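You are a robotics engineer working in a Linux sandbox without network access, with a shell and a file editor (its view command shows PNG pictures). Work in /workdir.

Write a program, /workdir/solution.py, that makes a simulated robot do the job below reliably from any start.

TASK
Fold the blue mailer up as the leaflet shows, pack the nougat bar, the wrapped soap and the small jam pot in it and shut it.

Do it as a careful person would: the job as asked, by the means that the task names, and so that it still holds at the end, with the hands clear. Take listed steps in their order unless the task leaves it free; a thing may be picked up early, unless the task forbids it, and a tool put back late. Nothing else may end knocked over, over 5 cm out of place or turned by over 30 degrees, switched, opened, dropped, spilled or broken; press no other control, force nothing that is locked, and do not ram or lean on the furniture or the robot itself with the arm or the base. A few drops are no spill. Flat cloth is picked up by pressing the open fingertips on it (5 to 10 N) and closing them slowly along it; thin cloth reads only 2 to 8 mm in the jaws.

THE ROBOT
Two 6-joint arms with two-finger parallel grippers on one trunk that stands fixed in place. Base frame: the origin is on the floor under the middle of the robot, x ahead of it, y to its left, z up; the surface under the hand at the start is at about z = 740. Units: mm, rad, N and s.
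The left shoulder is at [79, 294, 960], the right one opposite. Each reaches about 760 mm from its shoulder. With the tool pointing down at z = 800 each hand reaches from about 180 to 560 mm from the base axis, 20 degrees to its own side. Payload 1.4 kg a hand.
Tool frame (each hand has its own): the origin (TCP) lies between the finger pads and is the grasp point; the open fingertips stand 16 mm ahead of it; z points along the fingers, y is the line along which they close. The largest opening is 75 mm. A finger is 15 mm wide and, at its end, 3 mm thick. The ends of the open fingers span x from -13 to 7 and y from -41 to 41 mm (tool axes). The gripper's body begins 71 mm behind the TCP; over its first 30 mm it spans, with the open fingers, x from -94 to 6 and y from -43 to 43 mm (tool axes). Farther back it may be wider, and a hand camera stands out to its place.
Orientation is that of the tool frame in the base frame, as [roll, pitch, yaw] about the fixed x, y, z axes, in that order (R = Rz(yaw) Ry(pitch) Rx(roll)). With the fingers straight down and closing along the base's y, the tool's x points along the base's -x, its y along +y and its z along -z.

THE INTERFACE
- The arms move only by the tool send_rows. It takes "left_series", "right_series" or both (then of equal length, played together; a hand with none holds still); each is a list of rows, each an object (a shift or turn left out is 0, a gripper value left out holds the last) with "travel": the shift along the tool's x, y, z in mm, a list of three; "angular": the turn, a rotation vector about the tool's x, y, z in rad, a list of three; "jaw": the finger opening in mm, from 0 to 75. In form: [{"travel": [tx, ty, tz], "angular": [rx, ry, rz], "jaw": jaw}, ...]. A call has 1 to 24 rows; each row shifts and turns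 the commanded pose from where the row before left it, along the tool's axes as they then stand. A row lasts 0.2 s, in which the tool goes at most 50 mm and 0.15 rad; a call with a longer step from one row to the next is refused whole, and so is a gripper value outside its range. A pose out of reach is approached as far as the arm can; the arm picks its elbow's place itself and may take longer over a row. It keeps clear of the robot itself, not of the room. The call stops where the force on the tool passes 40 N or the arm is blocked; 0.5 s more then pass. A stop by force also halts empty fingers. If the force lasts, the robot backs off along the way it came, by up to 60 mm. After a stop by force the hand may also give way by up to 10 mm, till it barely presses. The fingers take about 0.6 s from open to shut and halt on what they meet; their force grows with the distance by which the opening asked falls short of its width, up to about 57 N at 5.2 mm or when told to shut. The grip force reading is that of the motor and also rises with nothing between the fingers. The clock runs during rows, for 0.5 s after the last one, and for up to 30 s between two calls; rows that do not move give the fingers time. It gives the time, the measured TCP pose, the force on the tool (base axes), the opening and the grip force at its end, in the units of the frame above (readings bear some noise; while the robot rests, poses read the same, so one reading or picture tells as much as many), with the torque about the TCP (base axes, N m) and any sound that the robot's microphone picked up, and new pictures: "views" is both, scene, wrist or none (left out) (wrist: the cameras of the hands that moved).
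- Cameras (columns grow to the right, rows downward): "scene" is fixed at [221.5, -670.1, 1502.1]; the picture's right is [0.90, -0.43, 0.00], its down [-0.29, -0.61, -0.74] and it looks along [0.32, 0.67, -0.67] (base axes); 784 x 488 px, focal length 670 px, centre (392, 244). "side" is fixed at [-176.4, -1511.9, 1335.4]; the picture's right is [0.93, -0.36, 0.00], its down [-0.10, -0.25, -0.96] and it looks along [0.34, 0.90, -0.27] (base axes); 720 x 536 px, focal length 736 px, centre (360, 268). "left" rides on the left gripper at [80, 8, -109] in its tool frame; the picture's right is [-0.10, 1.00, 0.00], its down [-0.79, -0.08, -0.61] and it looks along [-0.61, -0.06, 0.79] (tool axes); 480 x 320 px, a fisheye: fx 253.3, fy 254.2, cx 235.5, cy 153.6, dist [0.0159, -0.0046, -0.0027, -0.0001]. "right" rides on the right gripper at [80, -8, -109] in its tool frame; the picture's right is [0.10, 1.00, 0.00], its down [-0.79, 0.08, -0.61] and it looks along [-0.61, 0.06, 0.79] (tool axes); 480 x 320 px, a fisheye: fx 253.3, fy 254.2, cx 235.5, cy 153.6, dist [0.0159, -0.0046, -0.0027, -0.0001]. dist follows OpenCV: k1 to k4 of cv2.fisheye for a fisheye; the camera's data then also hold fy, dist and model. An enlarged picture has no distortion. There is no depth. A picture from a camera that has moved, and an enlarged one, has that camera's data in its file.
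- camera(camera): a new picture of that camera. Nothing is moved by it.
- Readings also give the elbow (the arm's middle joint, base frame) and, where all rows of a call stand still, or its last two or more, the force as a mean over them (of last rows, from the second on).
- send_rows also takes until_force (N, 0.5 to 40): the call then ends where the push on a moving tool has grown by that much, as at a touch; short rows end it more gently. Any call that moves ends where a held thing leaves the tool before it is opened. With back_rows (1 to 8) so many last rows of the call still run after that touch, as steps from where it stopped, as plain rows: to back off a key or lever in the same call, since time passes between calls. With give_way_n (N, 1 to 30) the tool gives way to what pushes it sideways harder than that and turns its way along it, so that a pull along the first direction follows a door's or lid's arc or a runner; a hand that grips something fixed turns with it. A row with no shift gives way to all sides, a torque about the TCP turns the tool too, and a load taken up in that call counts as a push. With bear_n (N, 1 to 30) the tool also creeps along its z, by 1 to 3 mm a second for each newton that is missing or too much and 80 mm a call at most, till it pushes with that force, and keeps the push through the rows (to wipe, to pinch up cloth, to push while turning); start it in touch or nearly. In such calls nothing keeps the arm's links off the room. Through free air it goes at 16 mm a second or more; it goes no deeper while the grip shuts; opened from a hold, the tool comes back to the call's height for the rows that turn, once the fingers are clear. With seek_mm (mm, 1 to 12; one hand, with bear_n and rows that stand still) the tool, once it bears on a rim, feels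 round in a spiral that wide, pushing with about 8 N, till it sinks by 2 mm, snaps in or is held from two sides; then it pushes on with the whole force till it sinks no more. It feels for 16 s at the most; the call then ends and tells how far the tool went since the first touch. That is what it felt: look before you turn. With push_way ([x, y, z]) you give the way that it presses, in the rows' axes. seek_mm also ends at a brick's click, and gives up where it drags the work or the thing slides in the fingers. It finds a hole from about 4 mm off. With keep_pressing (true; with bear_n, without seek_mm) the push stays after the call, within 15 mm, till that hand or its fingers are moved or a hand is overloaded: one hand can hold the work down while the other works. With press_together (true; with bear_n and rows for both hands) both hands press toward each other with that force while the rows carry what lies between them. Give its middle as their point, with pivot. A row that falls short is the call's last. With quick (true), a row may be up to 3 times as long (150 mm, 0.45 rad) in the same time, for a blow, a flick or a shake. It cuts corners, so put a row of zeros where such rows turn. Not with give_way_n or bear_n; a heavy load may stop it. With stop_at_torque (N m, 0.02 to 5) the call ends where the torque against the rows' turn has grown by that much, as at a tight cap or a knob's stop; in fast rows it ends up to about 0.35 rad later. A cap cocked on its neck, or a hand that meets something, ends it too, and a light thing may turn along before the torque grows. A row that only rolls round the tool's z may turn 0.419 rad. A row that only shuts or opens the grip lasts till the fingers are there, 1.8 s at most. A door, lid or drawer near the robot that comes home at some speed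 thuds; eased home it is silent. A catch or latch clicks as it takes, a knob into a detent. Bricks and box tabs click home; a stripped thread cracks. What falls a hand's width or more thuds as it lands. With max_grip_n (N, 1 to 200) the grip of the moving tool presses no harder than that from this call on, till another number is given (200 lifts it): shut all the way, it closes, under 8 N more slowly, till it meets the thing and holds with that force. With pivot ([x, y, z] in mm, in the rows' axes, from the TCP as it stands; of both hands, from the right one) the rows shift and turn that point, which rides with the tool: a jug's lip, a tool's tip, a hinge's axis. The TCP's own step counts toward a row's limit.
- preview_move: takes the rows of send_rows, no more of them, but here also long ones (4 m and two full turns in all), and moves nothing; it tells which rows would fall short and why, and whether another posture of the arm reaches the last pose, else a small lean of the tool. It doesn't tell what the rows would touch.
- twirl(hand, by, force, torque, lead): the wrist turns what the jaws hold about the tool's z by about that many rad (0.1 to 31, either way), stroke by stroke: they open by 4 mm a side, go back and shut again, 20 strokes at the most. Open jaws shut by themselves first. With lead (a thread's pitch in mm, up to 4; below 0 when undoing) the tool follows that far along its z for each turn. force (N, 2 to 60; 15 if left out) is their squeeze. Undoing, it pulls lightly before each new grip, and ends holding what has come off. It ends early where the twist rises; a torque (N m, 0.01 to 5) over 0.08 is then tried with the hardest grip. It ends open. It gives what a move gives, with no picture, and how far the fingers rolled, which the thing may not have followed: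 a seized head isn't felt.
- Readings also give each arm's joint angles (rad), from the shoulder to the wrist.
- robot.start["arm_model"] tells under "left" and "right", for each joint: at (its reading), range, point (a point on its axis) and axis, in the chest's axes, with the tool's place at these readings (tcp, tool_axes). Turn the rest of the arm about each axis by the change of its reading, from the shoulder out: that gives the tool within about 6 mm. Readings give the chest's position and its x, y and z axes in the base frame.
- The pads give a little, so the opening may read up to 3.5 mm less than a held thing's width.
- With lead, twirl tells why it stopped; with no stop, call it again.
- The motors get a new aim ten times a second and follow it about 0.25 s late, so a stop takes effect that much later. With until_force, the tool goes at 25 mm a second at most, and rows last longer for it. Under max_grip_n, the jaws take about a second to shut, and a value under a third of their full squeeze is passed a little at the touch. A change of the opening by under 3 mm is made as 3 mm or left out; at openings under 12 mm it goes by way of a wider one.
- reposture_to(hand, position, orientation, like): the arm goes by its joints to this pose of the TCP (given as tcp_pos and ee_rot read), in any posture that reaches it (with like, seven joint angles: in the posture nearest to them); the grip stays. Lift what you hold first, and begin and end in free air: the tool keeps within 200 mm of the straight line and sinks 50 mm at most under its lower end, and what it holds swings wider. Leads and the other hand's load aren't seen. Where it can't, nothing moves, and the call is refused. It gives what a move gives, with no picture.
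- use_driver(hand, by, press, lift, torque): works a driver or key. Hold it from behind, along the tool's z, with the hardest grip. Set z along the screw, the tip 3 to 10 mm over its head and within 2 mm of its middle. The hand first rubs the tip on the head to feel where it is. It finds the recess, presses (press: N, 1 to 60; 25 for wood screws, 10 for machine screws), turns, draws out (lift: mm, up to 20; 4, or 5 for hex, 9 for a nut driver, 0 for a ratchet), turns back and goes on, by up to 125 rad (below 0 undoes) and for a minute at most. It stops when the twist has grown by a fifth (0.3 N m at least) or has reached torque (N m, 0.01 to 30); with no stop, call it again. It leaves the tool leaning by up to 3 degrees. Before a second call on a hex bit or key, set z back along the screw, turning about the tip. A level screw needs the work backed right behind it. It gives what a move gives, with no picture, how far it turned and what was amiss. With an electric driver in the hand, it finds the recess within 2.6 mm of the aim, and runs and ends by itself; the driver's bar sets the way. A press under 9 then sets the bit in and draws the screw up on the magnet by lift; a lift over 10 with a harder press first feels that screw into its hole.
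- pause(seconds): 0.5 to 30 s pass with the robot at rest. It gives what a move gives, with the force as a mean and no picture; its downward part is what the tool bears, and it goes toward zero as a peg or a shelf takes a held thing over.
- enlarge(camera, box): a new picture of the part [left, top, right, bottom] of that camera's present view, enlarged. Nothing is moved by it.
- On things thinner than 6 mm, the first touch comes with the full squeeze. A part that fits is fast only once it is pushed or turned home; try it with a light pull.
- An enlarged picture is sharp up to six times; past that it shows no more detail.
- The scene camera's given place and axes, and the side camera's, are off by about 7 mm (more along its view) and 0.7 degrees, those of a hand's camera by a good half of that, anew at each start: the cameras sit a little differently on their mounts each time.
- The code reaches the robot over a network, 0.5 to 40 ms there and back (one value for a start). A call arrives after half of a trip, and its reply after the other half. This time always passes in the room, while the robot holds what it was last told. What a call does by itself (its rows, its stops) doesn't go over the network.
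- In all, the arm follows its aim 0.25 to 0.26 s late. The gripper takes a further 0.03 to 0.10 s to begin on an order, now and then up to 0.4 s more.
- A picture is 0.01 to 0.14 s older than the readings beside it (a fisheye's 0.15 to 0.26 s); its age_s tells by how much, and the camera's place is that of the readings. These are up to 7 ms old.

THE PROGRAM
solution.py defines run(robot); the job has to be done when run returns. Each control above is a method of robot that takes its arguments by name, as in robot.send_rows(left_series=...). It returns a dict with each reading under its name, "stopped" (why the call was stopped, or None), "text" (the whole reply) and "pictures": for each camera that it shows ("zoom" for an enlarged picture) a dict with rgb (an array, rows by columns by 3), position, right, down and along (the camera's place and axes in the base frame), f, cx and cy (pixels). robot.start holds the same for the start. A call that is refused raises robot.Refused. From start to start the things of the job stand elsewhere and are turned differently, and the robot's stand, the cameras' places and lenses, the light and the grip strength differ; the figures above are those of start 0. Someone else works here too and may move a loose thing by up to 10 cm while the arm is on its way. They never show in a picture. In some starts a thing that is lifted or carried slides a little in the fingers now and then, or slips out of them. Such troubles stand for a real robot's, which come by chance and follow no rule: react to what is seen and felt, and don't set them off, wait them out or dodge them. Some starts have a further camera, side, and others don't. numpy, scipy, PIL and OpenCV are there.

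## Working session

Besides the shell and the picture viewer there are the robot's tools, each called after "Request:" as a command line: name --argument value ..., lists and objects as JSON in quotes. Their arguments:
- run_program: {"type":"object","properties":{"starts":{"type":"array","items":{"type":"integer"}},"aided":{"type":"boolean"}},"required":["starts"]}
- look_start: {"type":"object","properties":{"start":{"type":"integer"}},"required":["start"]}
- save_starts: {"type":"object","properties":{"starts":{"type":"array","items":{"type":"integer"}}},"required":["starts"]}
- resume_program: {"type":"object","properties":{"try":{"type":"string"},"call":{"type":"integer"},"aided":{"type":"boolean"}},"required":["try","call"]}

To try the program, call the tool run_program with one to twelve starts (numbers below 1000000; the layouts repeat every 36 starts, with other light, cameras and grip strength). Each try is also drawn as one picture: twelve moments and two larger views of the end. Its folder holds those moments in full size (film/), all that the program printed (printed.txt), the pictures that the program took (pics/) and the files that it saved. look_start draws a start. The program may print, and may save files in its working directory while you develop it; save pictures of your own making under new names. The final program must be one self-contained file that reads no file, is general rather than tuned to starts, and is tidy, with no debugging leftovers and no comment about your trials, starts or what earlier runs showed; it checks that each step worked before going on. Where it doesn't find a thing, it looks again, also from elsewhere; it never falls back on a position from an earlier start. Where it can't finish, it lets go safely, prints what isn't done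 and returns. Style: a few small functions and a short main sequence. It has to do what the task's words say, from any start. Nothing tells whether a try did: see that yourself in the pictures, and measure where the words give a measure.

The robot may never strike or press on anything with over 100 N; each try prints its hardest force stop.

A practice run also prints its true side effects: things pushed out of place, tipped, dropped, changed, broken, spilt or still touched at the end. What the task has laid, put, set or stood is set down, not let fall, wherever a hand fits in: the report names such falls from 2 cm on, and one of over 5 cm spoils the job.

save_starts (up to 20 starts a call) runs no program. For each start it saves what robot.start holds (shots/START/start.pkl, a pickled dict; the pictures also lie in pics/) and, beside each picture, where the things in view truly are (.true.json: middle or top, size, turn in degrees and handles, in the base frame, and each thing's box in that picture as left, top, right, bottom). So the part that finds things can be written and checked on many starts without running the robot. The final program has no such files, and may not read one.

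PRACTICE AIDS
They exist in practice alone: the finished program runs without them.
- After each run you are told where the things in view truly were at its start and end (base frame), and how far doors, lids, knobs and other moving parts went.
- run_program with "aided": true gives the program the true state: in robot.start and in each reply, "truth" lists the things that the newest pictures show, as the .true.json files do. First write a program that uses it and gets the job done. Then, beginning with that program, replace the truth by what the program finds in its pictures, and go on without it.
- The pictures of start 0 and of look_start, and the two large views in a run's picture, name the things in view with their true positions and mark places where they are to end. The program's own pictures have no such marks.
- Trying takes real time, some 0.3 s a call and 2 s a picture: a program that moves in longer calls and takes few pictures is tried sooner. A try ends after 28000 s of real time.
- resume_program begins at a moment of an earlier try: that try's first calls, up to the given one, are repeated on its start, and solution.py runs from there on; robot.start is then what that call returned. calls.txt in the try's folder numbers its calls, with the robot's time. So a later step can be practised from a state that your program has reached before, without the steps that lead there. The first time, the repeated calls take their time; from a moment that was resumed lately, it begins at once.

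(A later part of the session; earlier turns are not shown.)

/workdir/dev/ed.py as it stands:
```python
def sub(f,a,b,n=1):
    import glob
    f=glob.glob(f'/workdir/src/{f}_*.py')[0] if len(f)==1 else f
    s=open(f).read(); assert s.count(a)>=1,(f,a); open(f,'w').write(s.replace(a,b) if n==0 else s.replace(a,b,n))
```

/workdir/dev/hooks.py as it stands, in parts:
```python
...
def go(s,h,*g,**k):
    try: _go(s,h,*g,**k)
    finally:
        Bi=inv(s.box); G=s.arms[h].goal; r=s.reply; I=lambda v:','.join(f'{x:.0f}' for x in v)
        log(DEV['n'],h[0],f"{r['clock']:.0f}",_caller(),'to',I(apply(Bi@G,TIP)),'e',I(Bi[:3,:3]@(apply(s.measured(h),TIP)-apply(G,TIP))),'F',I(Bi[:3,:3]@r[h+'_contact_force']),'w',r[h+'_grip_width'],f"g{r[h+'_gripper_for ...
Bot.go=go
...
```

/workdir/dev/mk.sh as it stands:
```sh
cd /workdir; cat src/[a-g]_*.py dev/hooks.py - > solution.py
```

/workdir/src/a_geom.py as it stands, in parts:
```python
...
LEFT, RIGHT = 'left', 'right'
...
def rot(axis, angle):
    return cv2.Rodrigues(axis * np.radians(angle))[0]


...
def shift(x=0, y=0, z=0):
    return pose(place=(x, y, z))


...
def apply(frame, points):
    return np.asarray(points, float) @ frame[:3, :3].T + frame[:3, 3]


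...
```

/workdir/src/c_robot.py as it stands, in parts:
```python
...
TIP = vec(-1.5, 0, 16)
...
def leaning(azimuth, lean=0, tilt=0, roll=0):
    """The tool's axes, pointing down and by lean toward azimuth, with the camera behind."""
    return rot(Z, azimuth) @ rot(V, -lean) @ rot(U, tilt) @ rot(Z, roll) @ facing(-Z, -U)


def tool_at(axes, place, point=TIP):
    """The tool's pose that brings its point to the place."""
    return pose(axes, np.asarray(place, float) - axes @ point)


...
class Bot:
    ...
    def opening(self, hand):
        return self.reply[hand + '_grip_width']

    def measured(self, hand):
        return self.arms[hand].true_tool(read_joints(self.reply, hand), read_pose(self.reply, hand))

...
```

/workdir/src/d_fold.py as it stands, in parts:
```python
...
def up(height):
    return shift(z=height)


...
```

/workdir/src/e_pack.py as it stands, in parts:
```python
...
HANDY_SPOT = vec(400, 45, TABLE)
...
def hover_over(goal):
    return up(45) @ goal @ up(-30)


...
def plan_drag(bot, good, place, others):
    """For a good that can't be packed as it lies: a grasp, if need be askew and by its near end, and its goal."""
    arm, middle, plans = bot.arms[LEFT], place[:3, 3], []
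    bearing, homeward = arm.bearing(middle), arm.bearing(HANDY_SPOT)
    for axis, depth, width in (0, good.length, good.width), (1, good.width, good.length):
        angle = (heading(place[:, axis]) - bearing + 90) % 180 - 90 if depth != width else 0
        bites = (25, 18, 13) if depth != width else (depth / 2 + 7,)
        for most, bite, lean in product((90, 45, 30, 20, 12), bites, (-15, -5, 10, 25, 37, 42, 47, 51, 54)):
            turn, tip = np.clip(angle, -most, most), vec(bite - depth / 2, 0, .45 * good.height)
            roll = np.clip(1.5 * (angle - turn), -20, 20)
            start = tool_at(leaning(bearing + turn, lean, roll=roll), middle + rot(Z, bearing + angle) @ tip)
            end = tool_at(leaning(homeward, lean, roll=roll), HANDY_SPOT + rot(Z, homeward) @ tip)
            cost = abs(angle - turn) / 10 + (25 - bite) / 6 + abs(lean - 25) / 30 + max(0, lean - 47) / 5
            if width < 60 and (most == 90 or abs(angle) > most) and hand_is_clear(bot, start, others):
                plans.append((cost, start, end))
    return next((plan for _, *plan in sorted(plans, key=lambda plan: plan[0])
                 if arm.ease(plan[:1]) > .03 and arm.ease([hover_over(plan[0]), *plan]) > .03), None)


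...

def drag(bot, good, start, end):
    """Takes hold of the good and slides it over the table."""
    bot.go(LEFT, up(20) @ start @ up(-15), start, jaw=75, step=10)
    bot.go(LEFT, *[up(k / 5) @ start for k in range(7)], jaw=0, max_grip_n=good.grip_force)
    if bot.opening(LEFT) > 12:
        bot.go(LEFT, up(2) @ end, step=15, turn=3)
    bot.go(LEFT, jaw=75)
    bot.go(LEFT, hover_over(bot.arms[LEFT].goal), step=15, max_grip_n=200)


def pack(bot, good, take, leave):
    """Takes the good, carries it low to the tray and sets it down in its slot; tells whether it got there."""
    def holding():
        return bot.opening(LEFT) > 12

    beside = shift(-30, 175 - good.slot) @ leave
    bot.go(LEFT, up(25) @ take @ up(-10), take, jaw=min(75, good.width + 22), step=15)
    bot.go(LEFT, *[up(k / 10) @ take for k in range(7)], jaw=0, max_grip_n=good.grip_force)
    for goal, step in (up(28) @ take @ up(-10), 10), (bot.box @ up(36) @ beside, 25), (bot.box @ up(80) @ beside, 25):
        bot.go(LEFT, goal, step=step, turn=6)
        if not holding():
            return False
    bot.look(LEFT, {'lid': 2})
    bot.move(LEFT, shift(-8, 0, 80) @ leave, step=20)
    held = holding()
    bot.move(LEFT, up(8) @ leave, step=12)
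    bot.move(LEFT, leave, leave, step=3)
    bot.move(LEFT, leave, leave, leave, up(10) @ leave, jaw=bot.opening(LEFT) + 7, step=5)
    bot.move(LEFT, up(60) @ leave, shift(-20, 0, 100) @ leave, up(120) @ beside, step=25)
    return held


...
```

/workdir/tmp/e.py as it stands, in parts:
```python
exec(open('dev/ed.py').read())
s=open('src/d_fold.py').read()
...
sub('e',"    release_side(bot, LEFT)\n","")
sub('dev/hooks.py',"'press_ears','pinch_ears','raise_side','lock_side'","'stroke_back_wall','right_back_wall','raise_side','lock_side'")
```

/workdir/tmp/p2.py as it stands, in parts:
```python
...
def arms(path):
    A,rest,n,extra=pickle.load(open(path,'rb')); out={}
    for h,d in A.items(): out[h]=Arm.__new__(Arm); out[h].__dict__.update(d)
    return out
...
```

```bash
cd /workdir; python3 - <<'E'
exec(open('dev/ed.py').read())
sub('e',"""            end = tool_at(leaning(homeward, lean, roll=roll), HANDY_SPOT + rot(Z, homeward) @ tip)
""","""            end = tool_at(leaning(homeward, lean, roll=roll), HANDY_SPOT + rot(Z, homeward) @ (tip + 5 * min(lean, 0) * U))
""")
E
python3 tmp/d4.py 9 34; python3 tmp/d7.py 1 10 24 2 3 9
```

```text
9 ['jam  32', 'noug 32', 'DRAG soap lean15 at-4,-0 m0 cam151', 'soap 32'] [] [] 2
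34 ['jam  32', 'DRAG noug lean25 at18,0 m0 cam87', 'noug 32', 'DRAG soap lean37 at4,0 m0 cam60', 'soap 32'] [('drag', 136, 0.0, 'body')] [] 2
park:194l=0.09q4 regrasp_front:184r=0.08body regrasp_front:187r=0.12body squeeze_wing:24r=0.09q4
HH fold_ears:245l=25 fold_ears:246l=20 fold_ears:247l=25 fold_ears:253l=29 squeeze_side:344l=26 fold_tuck:54r=23 fold_tuck:57r=16 leave_wing:15l=20
squeeze_wing:24r=0.05q4
HH fold_ears:245l=25 fold_ears:246l=20 fold_ears:247l=25 fold_ears:253l=29 squeeze_side:344l=26 fold_tuck:54r=23 fold_tuck:57r=16 leave_wing:15l=20
<lambda>:21r=0.08q6 crease_walls:156r=-0.06q6 squeeze_wing:24r=0.06q4
HH fold_ears:245l=25 fold_ears:246l=20 fold_ears:247l=25 fold_ears:253l=29 squeeze_side:344l=26 fold_tuck:54r=23 fold_tuck:57r=16 leave_wing:15l=20
crease_walls:156r=0.08body regrasp_front:184r=0.08body regrasp_front:187r=0.12body squeeze_wing:24r=0.09q4
HH fold_ears:245l=25 fold_ears:246l=20 fold_ears:247l=25 fold_ears:253l=29 squeeze_side:344l=26 fold_tuck:54r=23 fold_tuck:57r=16 leave_wing:15l=20
crease_walls:156r=0.07body regrasp_front:184r=0.08body regrasp_front:187r=0.12body squeeze_wing:24r=0.09q4
HH fold_ears:245l=25 fold_ears:246l=20 fold_ears:247l=25 fold_ears:253l=29 squeeze_side:344l=26 fold_tuck:54r=23 fold_tuck:57r=16 leave_wing:15l=20
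crease_walls:156r=0.0q4 regrasp_front:184r=0.08body regrasp_front:187r=0.12body squeeze_wing:24r=0.09q4
HH fold_ears:245l=25 fold_ears:246l=20 fold_ears:247l=25 fold_ears:253l=29 squeeze_side:344l=26 fold_tuck:54r=23 fold_tuck:57r=16 leave_wing:15l=20
```

```bash
cd /workdir; python3 - <<'E'
exec(open('dev/ed.py').read())
sub('e','''def drag(bot, good, start, end):
    """Takes hold of the good and slides it over the table."""
    bot.go(LEFT, up(20) @ start @ up(-15), start, jaw=75, step=10)
    bot.go(LEFT, *[up(k / 5) @ start for k in range(7)], jaw=0, max_grip_n=good.grip_force)
    if bot.opening(LEFT) > 12:
        bot.go(LEFT, up(2) @ end, step=15, turn=3)
    bot.go(LEFT, jaw=75)
    bot.go(LEFT, hover_over(bot.arms[LEFT].goal), step=15, max_grip_n=200)
''','''def holding(bot):
    return bot.opening(LEFT) > 12


def back_off(bot):
    bot.go(LEFT, jaw=75)
    bot.go(LEFT, hover_over(bot.arms[LEFT].goal), step=15, max_grip_n=200)


def take_hold(bot, good, grasp, jaw):
    """Comes down round the good and shuts the fingers gently; tells whether it is in them."""
    with suppress(Blocked):
        bot.go(LEFT, up(23) @ grasp @ up(-12), grasp, jaw=jaw, step=12)
        if norm(apply(bot.measured(LEFT), TIP) - apply(grasp, TIP)) < 11:
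            bot.go(LEFT, *[up(k / 7) @ grasp for k in range(7)], jaw=0, max_grip_n=good.grip_force)
            if holding(bot):
                return True
    back_off(bot)
    return False


def drag(bot, good, start, end):
    """Takes hold of the good and slides it over the table."""
    if take_hold(bot, good, start, 75):
        bot.go(LEFT, up(2) @ end, step=15, turn=3)
        back_off(bot)
''')
sub('e','''    def holding():
        return bot.opening(LEFT) > 12

    beside = shift(-30, 175 - good.slot) @ leave
    bot.go(LEFT, up(25) @ take @ up(-10), take, jaw=min(75, good.width + 22), step=15)
    bot.go(LEFT, *[up(k / 10) @ take for k in range(7)], jaw=0, max_grip_n=good.grip_force)
''','''    beside = shift(-30, 175 - good.slot) @ leave
    if not take_hold(bot, good, take, good.width + 22):
        return False
''')
sub('e',"        if not holding():","        if not holding(bot):")
sub('e',"    held = holding()","    held = holding(bot)")
s=open('dev/hooks.py').read().replace("in('pack','drag','pack_goods')","in('pack','drag','pack_goods','take_hold','back_off')"); open('dev/hooks.py','w').write(s)
E
grep -h " pack to\| drag to" runs/081_*/log.txt | awk '{print $8}' | tr ',' ' ' | awk '{e=sqrt($1*$1+$2*$2+$3*$3); if(e>6) print $0}' | sort | uniq -c | head -20; python3 tmp/d4.py 9 10 1
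```

```text
      1 -1 3 51
      1 -2 3 7
      1 0 1 6
      2 1 10 4
9 ['jam  32', 'noug 32', 'DRAG soap lean15 at-4,-0 m0 cam151', 'soap 32'] [] [] 2
10 ['jam  32', 'soap 32', 'DRAG noug lean54 at24,-0 m29 cam22', 'noug 32'] [] [] 7
```

```bash
cd /workdir; sh dev/mk.sh <<'E'
run=whole
E
python3 -c "import ast;ast.parse(open('/workdir/solution.py').read())"; cp -r src old/src084
```

```text
(no output)
```

Request:
run_program --starts '[182,183,189,214,200,201,203,204,205,207,208,211]' --aided true

```text
start 182: the program ran to its end; ended at 531 s after 346 calls; force stops 0; side effects: none; picture: runs/084_start182/film.png
truly, at the start (base frame, mm): blue mailer middle [333.0, -110.0, 741.0], turned -89.0 degrees; nougat bar middle [518.0, 203.0, 748.0], turned -71.0 degrees; blue mailer inside top [337.0, -110.0, 743.0], turned -89.0 degrees; wrapped soap middle [417.0, 172.0, 750.0], turned 162.0 degrees; small jam pot middle [238.0, 189.0, 755.0], turned 41.0 degrees; blue mailer left inner wall middle [330.0, 81.0, 741.0], turned to 0.0 degrees (shut 90.0, open 0.0); blue mailer front wall middle [247.0, -112.0, 741.0], turned to 0.0 degrees (shut 90.0, open 0.0); blue mailer left wall top middle [330.0, 48.0, 741.0], turned to 0.0 degrees (shut 90.0, open 0.0); blue mailer back wall middle [420.0, -109.0, 741.0], turned to -0.0 degrees (shut 90.0, open 0.0); blue mailer right outer wall middle [336.0, -234.0, 741.0], turned to -0.0 degrees (shut 90.0, open 0.0); blue mailer right front ear middle [250.0, -227.0, 741.0], turned to -0.0 degrees (shut 90.0, open 0.0); blue mailer left outer wall middle [331.0, 14.0, 741.0], turned to -0.0 degrees (shut 90.0, open 0.0); blue mailer left front ear middle [245.0, 3.0, 741.0], turned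 to -0.0 degrees (shut 90.0, open 0.0); blue mailer left back ear middle [417.0, 6.0, 741.0], turned to 0.0 degrees (shut 90.0, open 0.0); blue mailer right back ear middle [421.0, -223.0, 741.0], turned to 0.0 degrees (shut 90.0, open 0.0); blue mailer right wall top middle [336.0, -268.0, 741.0], turned to 0.0 degrees (shut 90.0, open 0.0)
truly, at the end (base frame, mm): blue mailer right wall top middle [386.0, -174.0, 803.0], turned to 81.9 degrees (shut 90.0, open 0.0); blue mailer right outer wall middle [386.0, -177.0, 772.0], turned to 89.6 degrees (shut 90.0, open 0.0); blue mailer right lid wing middle [385.0, -165.0, 781.0], turned to 92.4 degrees (shut 90.0, open 0.0); blue mailer right inner wall middle [386.0, -170.0, 773.0], turned to 97.4 degrees (shut 90.0, open 0.0); blue mailer tuck flap middle [329.0, -85.0, 777.0], turned to 91.5 degrees (shut 90.0, open 0.0); blue mailer lid middle [383.0, -84.0, 803.0], turned to 88.1 degrees (shut 90.0, open 0.0); blue mailer front wall middle [326.0, -85.0, 772.0], turned to 89.1 degrees (shut 90.0, open 0.0); blue mailer back wall middle [439.0, -82.0, 772.0], turned to 91.3 degrees (shut 90.0, open 0.0); blue mailer left wall top middle [380.0, 7.0, 803.0], turned to 79.7 degrees (shut 90.0, open 0.0); blue mailer left lid wing middle [380.0, -7.0, 781.0], turned to 103.3 degrees (shut 90.0, open 0.0); blue mailer left outer wall middle [380.0, 10.0, 772.0], turned to 89.6 degrees (shut 90.0, open 0.0)
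truly, parts that move: blue mailer left inner wall turns from 90 (shut) to 0 (open) degrees: 0 at the start, 0 to 124.6 on the way, 99.5 at the end; blue mailer front wall turns from 90 (shut) to 0 (open) degrees: 0 at the start, 0 to 137.9 on the way, 89.1 at the end; blue mailer left wall top turns from 90 (shut) to 0 (open) degrees: 0 at the start, -0.3 to 80.2 on the way, 79.7 at the end; blue mailer back wall turns from 90 (shut) to 0 (open) degrees: -0 at the start, -1.5 to 91.3 on the way, 91.3 at the end; blue mailer right outer wall turns from 90 (shut) to 0 (open) degrees: -0 at the start, -1.2 to 90.4 on the way, 89.6 at the end; blue mailer right front ear turns from 90 (shut) to 0 (open) degrees: -0 at the start, -2.4 to 172 on the way, 89.5 at the end; blue mailer left outer wall turns from 90 (shut) to 0 (open) degrees: -0 at the start, -3.9 to 90.5 on the way, 89.6 at the end; blue mailer left front ear turns from 90 (shut) to 0 (open) degrees: -0 at the start, -2.4 to 165.4 on the way, 89.5 at the end
The mailer is folded, packed and shut.

start 183: the program ran to its end; ended at 545 s after 352 calls; force stops 0; side effects: none; picture: runs/084_start183/film.png
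truly, at the start (base frame, mm): blue mailer middle [326.0, -225.0, 741.0], turned -81.0 degrees; nougat bar middle [386.0, 136.0, 748.0], turned 98.0 degrees; blue mailer inside top [330.0, -224.0, 743.0], turned -81.0 degrees; wrapped soap middle [327.0, 90.0, 750.0], turned 95.0 degrees; small jam pot middle [241.0, 167.0, 755.0], turned -102.0 degrees; blue mailer back wall middle [412.0, -211.0, 741.0], turned to -0.0 degrees (shut 90.0, open 0.0); blue mailer front wall middle [241.0, -238.0, 741.0], turned to 0.0 degrees (shut 90.0, open 0.0); blue mailer left outer wall middle [307.0, -102.0, 741.0], turned to -0.0 degrees (shut 90.0, open 0.0); blue mailer left back ear middle [393.0, -98.0, 741.0], turned to 0.0 degrees (shut 90.0, open 0.0); blue mailer right outer wall middle [345.0, -347.0, 741.0], turned to -0.0 degrees (shut 90.0, open 0.0); blue mailer left inner wall middle [297.0, -36.0, 741.0], turned to 0.0 degrees (shut 90.0, open 0.0); blue mailer left front ear middle [224.0, -125.0, 741.0], turned to -0.0 degrees (shut 90.0, open 0.0); blue mailer right back ear middle [429.0, -325.0, 741.0], turned to 0.0 degrees (shut 90.0, open 0.0); blue mailer left wall top middle [302.0, -69.0, 741.0], turned to 0.0 degrees (shut 90.0, open 0.0); blue mailer right front ear middle [259.0, -352.0, 741.0], turned to -0.0 degrees (shut 90.0, open 0.0); blue mailer lid middle [497.0, -198.0, 741.0], turned to -0.0 degrees (shut 90.0, open 0.0)
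truly, at the end (base frame, mm): blue mailer middle [389.0, -87.0, 741.0], turned -89.0 degrees; blue mailer right wall top middle [391.0, -177.0, 803.0], turned to 81.0 degrees (shut 90.0, open 0.0); blue mailer right outer wall middle [391.0, -180.0, 772.0], turned to 89.6 degrees (shut 90.0, open 0.0); blue mailer right lid wing middle [390.0, -168.0, 781.0], turned to 92.2 degrees (shut 90.0, open 0.0); blue mailer right inner wall middle [391.0, -173.0, 774.0], turned to 98.3 degrees (shut 90.0, open 0.0); blue mailer lid middle [390.0, -87.0, 803.0], turned to 88.0 degrees (shut 90.0, open 0.0); blue mailer tuck flap middle [335.0, -88.0, 777.0], turned to 91.5 degrees (shut 90.0, open 0.0); blue mailer front wall middle [333.0, -88.0, 772.0], turned to 89.1 degrees (shut 90.0, open 0.0); blue mailer back wall middle [445.0, -86.0, 772.0], turned to 91.3 degrees (shut 90.0, open 0.0); blue mailer left wall top middle [388.0, 3.0, 803.0], turned to 80.3 degrees (shut 90.0, open 0.0); blue mailer left outer wall middle [388.0, 7.0, 772.0], turned to 89.6 degrees (shut 90.0, open 0.0); blue mailer left lid wing middle [387.0, -10.0, 781.0], turned to 103.3 degrees (shut 90.0, open 0.0); blue mailer left inner wall middle [388.0, 0.0, 774.0], turned to 99.0 degrees (shut 90.0, open 0.0)
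truly, parts that move: blue mailer back wall turns from 90 (shut) to 0 (open) degrees: -0 at the start, -2.1 to 92.4 on the way, 91.3 at the end; blue mailer front wall turns from 90 (shut) to 0 (open) degrees: 0 at the start, 0 to 137.9 on the way, 89.1 at the end; blue mailer left outer wall turns from 90 (shut) to 0 (open) degrees: -0 at the start, -4 to 90.5 on the way, 89.6 at the end; blue mailer left back ear turns from 90 (shut) to 0 (open) degrees: 0 at the start, -0.4 to 172 on the way, 89.5 at the end; blue mailer right outer wall turns from 90 (shut) to 0 (open) degrees: -0 at the start, -1.2 to 90.4 on the way, 89.6 at the end; blue mailer left inner wall turns from 90 (shut) to 0 (open) degrees: 0 at the start, -0.2 to 124.6 on the way, 99 at the end; blue mailer left front ear turns from 90 (shut) to 0 (open) degrees: -0 at the start, -2.5 to 166.8 on the way, 89.5 at the end; blue mailer right back ear turns from 90 (shut) to 0 (open) degrees: 0 at the start, -1.3 to 172 on the way, 89.5 at the end
The mailer is folded, packed and shut.

start 189: the program ran to its end; ended at 546 s after 353 calls; force stops 0; side effects: none; picture: runs/084_start189/film.png
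truly, at the start (base frame, mm): blue mailer middle [318.0, -105.0, 741.0], turned -128.0 degrees; nougat bar middle [407.0, 189.0, 748.0], turned -56.0 degrees; blue mailer inside top [321.0, -107.0, 743.0], turned -128.0 degrees; wrapped soap middle [219.0, 210.0, 750.0], turned 26.0 degrees; small jam pot middle [326.0, 184.0, 755.0], turned -81.0 degrees; blue mailer front wall middle [249.0, -52.0, 741.0], turned to 0.0 degrees (shut 90.0, open 0.0); blue mailer right front ear middle [180.0, -144.0, 741.0], turned to -0.0 degrees (shut 90.0, open 0.0); blue mailer right outer wall middle [242.0, -203.0, 741.0], turned to -0.0 degrees (shut 90.0, open 0.0); blue mailer right wall top middle [221.0, -230.0, 741.0], turned to 0.0 degrees (shut 90.0, open 0.0); blue mailer back wall middle [387.0, -158.0, 741.0], turned to -0.0 degrees (shut 90.0, open 0.0); blue mailer left front ear middle [320.0, 39.0, 741.0], turned to -0.0 degrees (shut 90.0, open 0.0); blue mailer left outer wall middle [393.0, -6.0, 741.0], turned to -0.0 degrees (shut 90.0, open 0.0); blue mailer right back ear middle [315.0, -248.0, 741.0], turned to 0.0 degrees (shut 90.0, open 0.0); blue mailer right inner wall middle [201.0, -256.0, 741.0], turned to 0.0 degrees (shut 90.0, open 0.0); blue mailer left wall top middle [414.0, 21.0, 741.0], turned to 0.0 degrees (shut 90.0, open 0.0); blue mailer left back ear middle [455.0, -66.0, 741.0], turned to 0.0 degrees (shut 90.0, open 0.0)
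truly, at the end (base frame, mm): blue mailer middle [398.0, -83.0, 741.0], turned -91.0 degrees; blue mailer right wall top middle [397.0, -173.0, 803.0], turned to 82.5 degrees (shut 90.0, open 0.0); blue mailer right outer wall middle [397.0, -177.0, 772.0], turned to 89.6 degrees (shut 90.0, open 0.0); blue mailer right lid wing middle [396.0, -164.0, 780.0], turned to 92.0 degrees (shut 90.0, open 0.0); blue mailer right inner wall middle [397.0, -170.0, 773.0], turned to 96.8 degrees (shut 90.0, open 0.0); blue mailer lid middle [398.0, -83.0, 802.0], turned to 89.0 degrees (shut 90.0, open 0.0); blue mailer tuck flap middle [344.0, -83.0, 775.0], turned to 90.6 degrees (shut 90.0, open 0.0); blue mailer front wall middle [341.0, -83.0, 772.0], turned to 89.1 degrees (shut 90.0, open 0.0); blue mailer back wall middle [454.0, -84.0, 772.0], turned to 91.3 degrees (shut 90.0, open 0.0); blue mailer left wall top middle [399.0, 7.0, 803.0], turned to 81.4 degrees (shut 90.0, open 0.0); blue mailer left lid wing middle [398.0, -6.0, 780.0], turned to 103.3 degrees (shut 90.0, open 0.0); blue mailer left outer wall middle [399.0, 10.0, 772.0], turned to 89.6 degrees (shut 90.0, open 0.0)
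truly, parts that move: blue mailer front wall turns from 90 (shut) to 0 (open) degrees: 0 at the start, 0 to 137.7 on the way, 89.1 at the end; blue mailer right front ear turns from 90 (shut) to 0 (open) degrees: -0 at the start, -2.3 to 172 on the way, 89.5 at the end; blue mailer right outer wall turns from 90 (shut) to 0 (open) degrees: -0 at the start, -1.4 to 90.4 on the way, 89.6 at the end; blue mailer right wall top turns from 90 (shut) to 0 (open) degrees: 0 at the start, 0 to 99.2 on the way, 82.5 at the end; blue mailer back wall turns from 90 (shut) to 0 (open) degrees: -0 at the start, -0.5 to 91.4 on the way, 91.3 at the end; blue mailer left front ear turns from 90 (shut) to 0 (open) degrees: -0 at the start, -2.3 to 165.4 on the way, 89.5 at the end; blue mailer left outer wall turns from 90 (shut) to 0 (open) degrees: -0 at the start, -4.2 to 90.5 on the way, 89.6 at the end; blue mailer right back ear turns from 90 (shut) to 0 (open) degrees: 0 at the start, -1.3 to 172 on the way, 89.5 at the end
The mailer is folded, packed and shut.

start 214: the program ran to its end; ended at 580 s after 371 calls; force stops 2, the hardest at 40 N; side effects: none; picture: runs/084_start214/film.png
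truly, at the start (base frame, mm): blue mailer middle [350.0, -266.0, 741.0], turned -77.0 degrees; nougat bar middle [335.0, 14.0, 748.0], turned 176.0 degrees; blue mailer inside top [354.0, -265.0, 743.0], turned -77.0 degrees; wrapped soap middle [580.0, 0.0, 750.0], turned 98.0 degrees; small jam pot middle [492.0, 96.0, 755.0], turned -47.0 degrees; blue mailer front wall middle [265.0, -285.0, 741.0], turned to 0.0 degrees (shut 90.0, open 0.0); blue mailer left front ear middle [241.0, -173.0, 741.0], turned to -0.0 degrees (shut 90.0, open 0.0); blue mailer left outer wall middle [323.0, -145.0, 741.0], turned to -0.0 degrees (shut 90.0, open 0.0); blue mailer back wall middle [435.0, -247.0, 741.0], turned to -0.0 degrees (shut 90.0, open 0.0); blue mailer left wall top middle [316.0, -112.0, 741.0], turned to 0.0 degrees (shut 90.0, open 0.0); blue mailer right front ear middle [292.0, -397.0, 741.0], turned to -0.0 degrees (shut 90.0, open 0.0); blue mailer right outer wall middle [377.0, -387.0, 741.0], turned to -0.0 degrees (shut 90.0, open 0.0); blue mailer left back ear middle [409.0, -135.0, 741.0], turned to 0.0 degrees (shut 90.0, open 0.0); blue mailer left inner wall middle [308.0, -79.0, 741.0], turned to 0.0 degrees (shut 90.0, open 0.0); blue mailer right wall top middle [384.0, -420.0, 741.0], turned to 0.0 degrees (shut 90.0, open 0.0); blue mailer right back ear middle [459.0, -359.0, 741.0], turned to 0.0 degrees (shut 90.0, open 0.0)
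truly, at the end (base frame, mm): blue mailer middle [392.0, -83.0, 741.0], turned -89.0 degrees; blue mailer right wall top middle [393.0, -174.0, 803.0], turned to 81.8 degrees (shut 90.0, open 0.0); blue mailer right outer wall middle [393.0, -177.0, 772.0], turned to 89.6 degrees (shut 90.0, open 0.0); blue mailer right lid wing middle [393.0, -165.0, 780.0], turned to 92.0 degrees (shut 90.0, open 0.0); blue mailer right inner wall middle [393.0, -170.0, 773.0], turned to 97.4 degrees (shut 90.0, open 0.0); blue mailer lid middle [392.0, -83.0, 802.0], turned to 89.0 degrees (shut 90.0, open 0.0); blue mailer tuck flap middle [338.0, -84.0, 775.0], turned to 90.6 degrees (shut 90.0, open 0.0); blue mailer front wall middle [335.0, -84.0, 772.0], turned to 89.1 degrees (shut 90.0, open 0.0); blue mailer back wall middle [448.0, -83.0, 772.0], turned to 91.3 degrees (shut 90.0, open 0.0); blue mailer left wall top middle [390.0, 7.0, 803.0], turned to 81.0 degrees (shut 90.0, open 0.0); blue mailer left lid wing middle [390.0, -7.0, 780.0], turned to 103.3 degrees (shut 90.0, open 0.0); blue mailer left outer wall middle [390.0, 10.0, 772.0], turned to 89.6 degrees (shut 90.0, open 0.0)
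truly, parts that move: blue mailer front wall turns from 90 (shut) to 0 (open) degrees: 0 at the start, 0 to 137.5 on the way, 89.1 at the end; blue mailer left front ear turns from 90 (shut) to 0 (open) degrees: -0 at the start, -2 to 165.8 on the way, 89.5 at the end; blue mailer left outer wall turns from 90 (shut) to 0 (open) degrees: -0 at the start, -4.7 to 90.5 on the way, 89.6 at the end; blue mailer back wall turns from 90 (shut) to 0 (open) degrees: -0 at the start, -1.6 to 92.4 on the way, 91.3 at the end; blue mailer left wall top turns from 90 (shut) to 0 (open) degrees: 0 at the start, -0.8 to 81.2 on the way, 81 at the end; blue mailer right front ear turns from 90 (shut) to 0 (open) degrees: -0 at the start, -2 to 172 on the way, 89.5 at the end; blue mailer right outer wall turns from 90 (shut) to 0 (open) degrees: -0 at the start, -1.3 to 90.4 on the way, 89.6 at the end; blue mailer left back ear turns from 90 (shut) to 0 (open) degrees: 0 at the start, -0.6 to 172 on the way, 89.5 at the end
The mailer is folded, packed and shut.

start 200: the program ran to its end; ended at 518 s after 337 calls; force stops 0; side effects: none; picture: runs/084_start200/film.png
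truly, at the start (base frame, mm): blue mailer middle [453.0, -168.0, 741.0], turned -74.0 degrees; nougat bar middle [361.0, 110.0, 748.0], turned 152.0 degrees; blue mailer inside top [457.0, -167.0, 743.0], turned -74.0 degrees; wrapped soap middle [556.0, 84.0, 750.0], turned -143.0 degrees; small jam pot middle [401.0, 185.0, 755.0], turned -101.0 degrees; blue mailer left inner wall middle [401.0, 16.0, 741.0], turned to 0.0 degrees (shut 90.0, open 0.0); blue mailer left wall top middle [410.0, -16.0, 741.0], turned to 0.0 degrees (shut 90.0, open 0.0); blue mailer left outer wall middle [419.0, -49.0, 741.0], turned to -0.0 degrees (shut 90.0, open 0.0); blue mailer left front ear middle [339.0, -81.0, 741.0], turned to -0.0 degrees (shut 90.0, open 0.0); blue mailer left back ear middle [504.0, -35.0, 741.0], turned to 0.0 degrees (shut 90.0, open 0.0); blue mailer front wall middle [369.0, -192.0, 741.0], turned to 0.0 degrees (shut 90.0, open 0.0); blue mailer left lid wing middle [591.0, -21.0, 741.0], turned to 0.0 degrees (shut 90.0, open 0.0); blue mailer right front ear middle [401.0, -302.0, 741.0], turned to -0.0 degrees (shut 90.0, open 0.0); blue mailer back wall middle [537.0, -145.0, 741.0], turned to -0.0 degrees (shut 90.0, open 0.0); blue mailer right outer wall middle [486.0, -288.0, 741.0], turned to -0.0 degrees (shut 90.0, open 0.0); blue mailer lid middle [619.0, -122.0, 741.0], turned to -0.0 degrees (shut 90.0, open 0.0)
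truly, at the end (base frame, mm): blue mailer right wall top middle [392.0, -174.0, 803.0], turned to 81.9 degrees (shut 90.0, open 0.0); blue mailer right outer wall middle [392.0, -178.0, 772.0], turned to 89.6 degrees (shut 90.0, open 0.0); blue mailer right lid wing middle [391.0, -165.0, 780.0], turned to 91.7 degrees (shut 90.0, open 0.0); blue mailer right inner wall middle [392.0, -171.0, 773.0], turned to 97.3 degrees (shut 90.0, open 0.0); blue mailer lid middle [391.0, -84.0, 803.0], turned to 88.7 degrees (shut 90.0, open 0.0); blue mailer tuck flap middle [337.0, -84.0, 776.0], turned to 90.9 degrees (shut 90.0, open 0.0); blue mailer front wall middle [334.0, -84.0, 772.0], turned to 89.1 degrees (shut 90.0, open 0.0); blue mailer back wall middle [447.0, -84.0, 772.0], turned to 91.3 degrees (shut 90.0, open 0.0); blue mailer left wall top middle [391.0, 6.0, 803.0], turned to 80.5 degrees (shut 90.0, open 0.0); blue mailer left lid wing middle [390.0, -7.0, 781.0], turned to 103.3 degrees (shut 90.0, open 0.0); blue mailer left outer wall middle [391.0, 9.0, 772.0], turned to 89.6 degrees (shut 90.0, open 0.0)
truly, parts that move: blue mailer left inner wall turns from 90 (shut) to 0 (open) degrees: 0 at the start, 0 to 124.4 on the way, 98.7 at the end; blue mailer left wall top turns from 90 (shut) to 0 (open) degrees: 0 at the start, -0.3 to 81 on the way, 80.5 at the end; blue mailer left outer wall turns from 90 (shut) to 0 (open) degrees: -0 at the start, -3.8 to 90.5 on the way, 89.6 at the end; blue mailer left front ear turns from 90 (shut) to 0 (open) degrees: -0 at the start, -2.7 to 166.6 on the way, 89.5 at the end; blue mailer left back ear turns from 90 (shut) to 0 (open) degrees: 0 at the start, -0.9 to 171.9 on the way, 89.5 at the end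; blue mailer front wall turns from 90 (shut) to 0 (open) degrees: 0 at the start, 0 to 138.1 on the way, 89.1 at the end; blue mailer left lid wing turns from 90 (shut) to 0 (open) degrees: 0 at the start, 0 to 172 on the way, 103.3 at the end; blue mailer right front ear turns from 90 (shut) to 0 (open) degrees: -0 at the start, -2.7 to 172 on the way, 89.5 at the end
The mailer is folded, packed and shut.

start 201: the program ran to its end; ended at 509 s after 328 calls; force stops 0; side effects: none; picture: runs/084_start201/film.png
truly, at the start (base frame, mm): blue mailer middle [482.0, -168.0, 741.0], turned -59.0 degrees; nougat bar middle [624.0, 104.0, 748.0], turned 9.0 degrees; blue mailer inside top [485.0, -166.0, 743.0], turned -59.0 degrees; wrapped soap middle [482.0, 64.0, 750.0], turned -88.0 degrees; small jam pot middle [396.0, 137.0, 755.0], turned -25.0 degrees; blue mailer left front ear middle [349.0, -114.0, 741.0], turned to -0.0 degrees (shut 90.0, open 0.0); blue mailer front wall middle [408.0, -213.0, 741.0], turned to 0.0 degrees (shut 90.0, open 0.0); blue mailer left outer wall middle [417.0, -62.0, 741.0], turned to -0.0 degrees (shut 90.0, open 0.0); blue mailer left wall top middle [400.0, -33.0, 741.0], turned to 0.0 degrees (shut 90.0, open 0.0); blue mailer left inner wall middle [382.0, -5.0, 741.0], turned to 0.0 degrees (shut 90.0, open 0.0); blue mailer right front ear middle [469.0, -311.0, 741.0], turned to -0.0 degrees (shut 90.0, open 0.0); blue mailer left back ear middle [495.0, -25.0, 741.0], turned to 0.0 degrees (shut 90.0, open 0.0); blue mailer back wall middle [556.0, -122.0, 741.0], turned to -0.0 degrees (shut 90.0, open 0.0); blue mailer right outer wall middle [547.0, -274.0, 741.0], turned to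 -0.0 degrees (shut 90.0, open 0.0); blue mailer right wall top middle [564.0, -303.0, 741.0], turned to 0.0 degrees (shut 90.0, open 0.0); blue mailer right back ear middle [615.0, -221.0, 741.0], turned to 0.0 degrees (shut 90.0, open 0.0)
truly, at the end (base frame, mm): blue mailer middle [408.0, -88.0, 741.0], turned -89.0 degrees; blue mailer right wall top middle [409.0, -179.0, 803.0], turned to 81.0 degrees (shut 90.0, open 0.0); blue mailer right outer wall middle [410.0, -182.0, 772.0], turned to 89.6 degrees (shut 90.0, open 0.0); blue mailer right lid wing middle [408.0, -169.0, 781.0], turned to 94.7 degrees (shut 90.0, open 0.0); blue mailer right inner wall middle [409.0, -175.0, 774.0], turned to 98.2 degrees (shut 90.0, open 0.0); blue mailer tuck flap middle [354.0, -89.0, 777.0], turned to 91.7 degrees (shut 90.0, open 0.0); blue mailer lid middle [408.0, -88.0, 803.0], turned to 87.9 degrees (shut 90.0, open 0.0); blue mailer front wall middle [351.0, -90.0, 772.0], turned to 89.2 degrees (shut 90.0, open 0.0); blue mailer back wall middle [463.0, -87.0, 772.0], turned to 91.3 degrees (shut 90.0, open 0.0); blue mailer left wall top middle [406.0, 2.0, 803.0], turned to 79.3 degrees (shut 90.0, open 0.0); blue mailer left lid wing middle [405.0, -12.0, 781.0], turned to 103.3 degrees (shut 90.0, open 0.0); blue mailer left outer wall middle [406.0, 5.0, 772.0], turned to 89.6 degrees (shut 90.0, open 0.0)
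truly, parts that move: blue mailer left front ear turns from 90 (shut) to 0 (open) degrees: -0 at the start, -3 to 166.2 on the way, 89.5 at the end; blue mailer front wall turns from 90 (shut) to 0 (open) degrees: 0 at the start, 0 to 138.3 on the way, 89.2 at the end; blue mailer left outer wall turns from 90 (shut) to 0 (open) degrees: -0 at the start, -3.3 to 90.5 on the way, 89.6 at the end; blue mailer left wall top turns from 90 (shut) to 0 (open) degrees: 0 at the start, 0 to 79.8 on the way, 79.3 at the end; blue mailer left inner wall turns from 90 (shut) to 0 (open) degrees: 0 at the start, 0 to 123.7 on the way, 99.9 at the end; blue mailer right front ear turns from 90 (shut) to 0 (open) degrees: -0 at the start, -3 to 172 on the way, 89.5 at the end; blue mailer left back ear turns from 90 (shut) to 0 (open) degrees: 0 at the start, -1.9 to 171.9 on the way, 89.5 at the end; blue mailer back wall turns from 90 (shut) to 0 (open) degrees: -0 at the start, -1.7 to 138.2 on the way, 91.3 at the end
The mailer is folded, packed and shut.

start 203: the program ran to its end; ended at 546 s after 344 calls; force stops 0; side effects: none; picture: runs/084_start203/film.png
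truly, at the start (base frame, mm): blue mailer middle [476.0, -27.0, 741.0], turned -123.0 degrees; nougat bar middle [618.0, 273.0, 748.0], turned -73.0 degrees; blue mailer inside top [479.0, -30.0, 743.0], turned -123.0 degrees; wrapped soap middle [621.0, 179.0, 750.0], turned 69.0 degrees; small jam pot middle [426.0, 239.0, 755.0], turned 30.0 degrees; blue mailer right front ear middle [342.0, -78.0, 741.0], turned to -0.0 degrees (shut 90.0, open 0.0); blue mailer right wall top middle [391.0, -160.0, 741.0], turned to 0.0 degrees (shut 90.0, open 0.0); blue mailer right outer wall middle [409.0, -132.0, 741.0], turned to -0.0 degrees (shut 90.0, open 0.0); blue mailer right inner wall middle [373.0, -189.0, 741.0], turned to 0.0 degrees (shut 90.0, open 0.0); blue mailer front wall middle [403.0, 19.0, 741.0], turned to 0.0 degrees (shut 90.0, open 0.0); blue mailer left front ear middle [465.0, 116.0, 741.0], turned to -0.0 degrees (shut 90.0, open 0.0); blue mailer right back ear middle [486.0, -170.0, 741.0], turned to 0.0 degrees (shut 90.0, open 0.0); blue mailer back wall middle [549.0, -74.0, 741.0], turned to -0.0 degrees (shut 90.0, open 0.0); blue mailer left outer wall middle [542.0, 77.0, 741.0], turned to 0.0 degrees (shut 90.0, open 0.0); blue mailer left wall top middle [561.0, 106.0, 741.0], turned to 0.0 degrees (shut 90.0, open 0.0); blue mailer left inner wall middle [579.0, 134.0, 741.0], turned to 0.0 degrees (shut 90.0, open 0.0)
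truly, at the end (base frame, mm): blue mailer middle [413.0, -87.0, 741.0], turned -90.0 degrees; blue mailer right wall top middle [412.0, -177.0, 803.0], turned to 82.5 degrees (shut 90.0, open 0.0); blue mailer right outer wall middle [412.0, -181.0, 772.0], turned to 89.6 degrees (shut 90.0, open 0.0); blue mailer right inner wall middle [412.0, -174.0, 773.0], turned to 96.7 degrees (shut 90.0, open 0.0); blue mailer right lid wing middle [412.0, -168.0, 779.0], turned to 92.2 degrees (shut 90.0, open 0.0); blue mailer lid middle [413.0, -87.0, 801.0], turned to 89.9 degrees (shut 90.0, open 0.0); blue mailer tuck flap middle [359.0, -87.0, 773.0], turned to 89.8 degrees (shut 90.0, open 0.0); blue mailer front wall middle [356.0, -87.0, 772.0], turned to 89.1 degrees (shut 90.0, open 0.0); blue mailer back wall middle [468.0, -87.0, 772.0], turned to 91.3 degrees (shut 90.0, open 0.0); blue mailer left wall top middle [413.0, 3.0, 803.0], turned to 83.1 degrees (shut 90.0, open 0.0); blue mailer left lid wing middle [413.0, -10.0, 780.0], turned to 103.3 degrees (shut 90.0, open 0.0); blue mailer left outer wall middle [413.0, 6.0, 772.0], turned to 89.6 degrees (shut 90.0, open 0.0)
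truly, parts that move: blue mailer right front ear turns from 90 (shut) to 0 (open) degrees: -0 at the start, -2.7 to 172 on the way, 89.5 at the end; blue mailer right wall top turns from 90 (shut) to 0 (open) degrees: 0 at the start, 0 to 99 on the way, 82.5 at the end; blue mailer right outer wall turns from 90 (shut) to 0 (open) degrees: -0 at the start, -1.1 to 90.4 on the way, 89.6 at the end; blue mailer right inner wall turns from 90 (shut) to 0 (open) degrees: 0 at the start, 0 to 109.2 on the way, 96.7 at the end; blue mailer front wall turns from 90 (shut) to 0 (open) degrees: 0 at the start, 0 to 138.2 on the way, 89.1 at the end; blue mailer left front ear turns from 90 (shut) to 0 (open) degrees: -0 at the start, -2.6 to 167.5 on the way, 89.5 at the end; blue mailer right back ear turns from 90 (shut) to 0 (open) degrees: 0 at the start, -1.3 to 172 on the way, 89.5 at the end; blue mailer back wall turns from 90 (shut) to 0 (open) degrees: -0 at the start, -1.2 to 92.4 on the way, 91.3 at the end
The mailer is folded, packed and shut.

start 204: the program ran to its end; ended at 834 s after 528 calls; force stops 0; side effects: nougat bar was let fall 2 cm into its place; picture: runs/084_start204/film.png
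truly, at the start (base frame, mm): blue mailer middle [468.0, -321.0, 741.0], turned -71.0 degrees; nougat bar middle [713.0, 8.0, 748.0], turned 112.0 degrees; blue mailer inside top [472.0, -320.0, 743.0], turned -71.0 degrees; wrapped soap middle [512.0, 6.0, 750.0], turned 34.0 degrees; small jam pot middle [486.0, 124.0, 755.0], turned 117.0 degrees; blue mailer left front ear middle [350.0, -240.0, 741.0], turned to -0.0 degrees (shut 90.0, open 0.0); blue mailer front wall middle [386.0, -349.0, 741.0], turned to 0.0 degrees (shut 90.0, open 0.0); blue mailer left outer wall middle [428.0, -204.0, 741.0], turned to -0.0 degrees (shut 90.0, open 0.0); blue mailer left wall top middle [417.0, -172.0, 741.0], turned to 0.0 degrees (shut 90.0, open 0.0); blue mailer left inner wall middle [407.0, -140.0, 741.0], turned to 0.0 degrees (shut 90.0, open 0.0); blue mailer right front ear middle [423.0, -458.0, 741.0], turned to -0.0 degrees (shut 90.0, open 0.0); blue mailer left back ear middle [512.0, -185.0, 741.0], turned to 0.0 degrees (shut 90.0, open 0.0); blue mailer back wall middle [551.0, -293.0, 741.0], turned to -0.0 degrees (shut 90.0, open 0.0); blue mailer right outer wall middle [508.0, -439.0, 741.0], turned to -0.0 degrees (shut 90.0, open 0.0); blue mailer right wall top middle [518.0, -471.0, 741.0], turned to 0.0 degrees (shut 90.0, open 0.0); blue mailer right back ear middle [586.0, -403.0, 741.0], turned to 0.0 degrees (shut 90.0, open 0.0)
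truly, at the end (base frame, mm): blue mailer middle [416.0, -87.0, 741.0], turned -89.0 degrees; blue mailer right wall top middle [418.0, -177.0, 803.0], turned to 81.7 degrees (shut 90.0, open 0.0); blue mailer right outer wall middle [418.0, -180.0, 772.0], turned to 89.6 degrees (shut 90.0, open 0.0); blue mailer right lid wing middle [417.0, -168.0, 780.0], turned to 92.5 degrees (shut 90.0, open 0.0); blue mailer right inner wall middle [417.0, -173.0, 773.0], turned to 97.5 degrees (shut 90.0, open 0.0); blue mailer tuck flap middle [362.0, -88.0, 775.0], turned to 90.8 degrees (shut 90.0, open 0.0); blue mailer front wall middle [359.0, -88.0, 772.0], turned to 89.1 degrees (shut 90.0, open 0.0); blue mailer lid middle [416.0, -87.0, 802.0], turned to 88.8 degrees (shut 90.0, open 0.0); blue mailer back wall middle [472.0, -86.0, 772.0], turned to 91.3 degrees (shut 90.0, open 0.0); blue mailer left wall top middle [414.0, 4.0, 803.0], turned to 79.9 degrees (shut 90.0, open 0.0); blue mailer left lid wing middle [414.0, -10.0, 781.0], turned to 103.3 degrees (shut 90.0, open 0.0)
truly, parts that move: blue mailer left front ear turns from 90 (shut) to 0 (open) degrees: -0 at the start, -2.4 to 168.1 on the way, 89.5 at the end; blue mailer front wall turns from 90 (shut) to 0 (open) degrees: 0 at the start, 0 to 137.8 on the way, 89.1 at the end; blue mailer left outer wall turns from 90 (shut) to 0 (open) degrees: -0 at the start, -5.7 to 90.5 on the way, 89.6 at the end; blue mailer left wall top turns from 90 (shut) to 0 (open) degrees: 0 at the start, -1.4 to 80.8 on the way, 79.9 at the end; blue mailer left inner wall turns from 90 (shut) to 0 (open) degrees: 0 at the start, -0.9 to 124.5 on the way, 99.3 at the end; blue mailer right front ear turns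 from 90 (shut) to 0 (open) degrees: -0 at the start, -2.4 to 172 on the way, 89.5 at the end; blue mailer left back ear turns from 90 (shut) to 0 (open) degrees: 0 at the start, -0.3 to 172 on the way, 89.5 at the end; blue mailer back wall turns from 90 (shut) to 0 (open) degrees: -0 at the start, -1.2 to 92.4 on the way, 91.3 at the end
The mailer is folded, packed and shut.

start 205: the program ran to its end; ended at 457 s after 301 calls; force stops 1, the hardest at 45 N; side effects: none; picture: runs/084_start205/film.png
truly, at the start (base frame, mm): blue mailer middle [378.0, -53.0, 741.0], turned -72.0 degrees; nougat bar middle [436.0, 246.0, 748.0], turned -145.0 degrees; blue mailer inside top [382.0, -51.0, 743.0], turned -72.0 degrees; wrapped soap middle [343.0, 228.0, 750.0], turned -178.0 degrees; small jam pot middle [263.0, 235.0, 755.0], turned 93.0 degrees; blue mailer front wall middle [295.0, -79.0, 741.0], turned to 0.0 degrees (shut 90.0, open 0.0); blue mailer left front ear middle [261.0, 31.0, 741.0], turned to -0.0 degrees (shut 90.0, open 0.0); blue mailer left inner wall middle [320.0, 129.0, 741.0], turned to 0.0 degrees (shut 90.0, open 0.0); blue mailer left wall top middle [330.0, 98.0, 741.0], turned to 0.0 degrees (shut 90.0, open 0.0); blue mailer left outer wall middle [340.0, 65.0, 741.0], turned to -0.0 degrees (shut 90.0, open 0.0); blue mailer left back ear middle [424.0, 83.0, 741.0], turned to 0.0 degrees (shut 90.0, open 0.0); blue mailer right front ear middle [331.0, -188.0, 741.0], turned to -0.0 degrees (shut 90.0, open 0.0); blue mailer back wall middle [461.0, -26.0, 741.0], turned to -0.0 degrees (shut 90.0, open 0.0); blue mailer right outer wall middle [416.0, -171.0, 741.0], turned to -0.0 degrees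 (shut 90.0, open 0.0); blue mailer left lid wing middle [511.0, 100.0, 741.0], turned to 0.0 degrees (shut 90.0, open 0.0); blue mailer right wall top middle [426.0, -203.0, 741.0], turned to 0.0 degrees (shut 90.0, open 0.0)
truly, at the end (base frame, mm): blue mailer middle [392.0, -184.0, 741.0], turned -127.0 degrees; nougat bar middle [395.0, -187.0, 751.0], turned 143.0 degrees; blue mailer inside top [395.0, -186.0, 743.0], turned -127.0 degrees; wrapped soap middle [418.0, -146.0, 753.0], turned 142.0 degrees; small jam pot middle [367.0, -216.0, 758.0], turned 131.0 degrees; blue mailer right lid wing middle [376.0, -303.0, 858.0], turned to -0.4 degrees (shut 90.0, open 0.0); blue mailer right wall top middle [338.0, -256.0, 803.0], turned to 81.4 degrees (shut 90.0, open 0.0); blue mailer tuck flap middle [441.0, -221.0, 939.0], turned to 0.6 degrees (shut 90.0, open 0.0); blue mailer right outer wall middle [336.0, -258.0, 772.0], turned to 89.6 degrees (shut 90.0, open 0.0); blue mailer right inner wall middle [340.0, -253.0, 774.0], turned to 97.8 degrees (shut 90.0, open 0.0); blue mailer lid middle [439.0, -219.0, 857.0], turned to -0.9 degrees (shut 90.0, open 0.0); blue mailer back wall middle [437.0, -218.0, 772.0], turned to 89.2 degrees (shut 90.0, open 0.0); blue mailer front wall middle [347.0, -149.0, 772.0], turned to 89.3 degrees (shut 90.0, open 0.0); blue mailer left lid wing middle [502.0, -136.0, 858.0], turned to 0.0 degrees (shut 90.0, open 0.0); blue mailer left wall top middle [447.0, -112.0, 803.0], turned to 80.9 degrees (shut 90.0, open 0.0); blue mailer left inner wall middle [444.0, -115.0, 774.0], turned to 98.4 degrees (shut 90.0, open 0.0)
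truly, parts that move: blue mailer front wall turns from 90 (shut) to 0 (open) degrees: 0 at the start, 0 to 137 on the way, 89.3 at the end; blue mailer left front ear turns from 90 (shut) to 0 (open) degrees: -0 at the start, -1.7 to 166.5 on the way, 89.5 at the end; blue mailer left inner wall turns from 90 (shut) to 0 (open) degrees: 0 at the start, 0 to 124 on the way, 98.4 at the end; blue mailer left wall top turns from 90 (shut) to 0 (open) degrees: 0 at the start, 0 to 80.9 on the way, 80.9 at the end; blue mailer left outer wall turns from 90 (shut) to 0 (open) degrees: -0 at the start, -2.5 to 90.5 on the way, 89.6 at the end; blue mailer left back ear turns from 90 (shut) to 0 (open) degrees: 0 at the start, -2.8 to 172 on the way, 89.5 at the end; blue mailer right front ear turns from 90 (shut) to 0 (open) degrees: -0 at the start, -1.7 to 172 on the way, 89.5 at the end; blue mailer back wall turns from 90 (shut) to 0 (open) degrees: -0 at the start, -2.6 to 92.4 on the way, 89.2 at the end
Stopped: the right hand met something. Not done: shutting the lid

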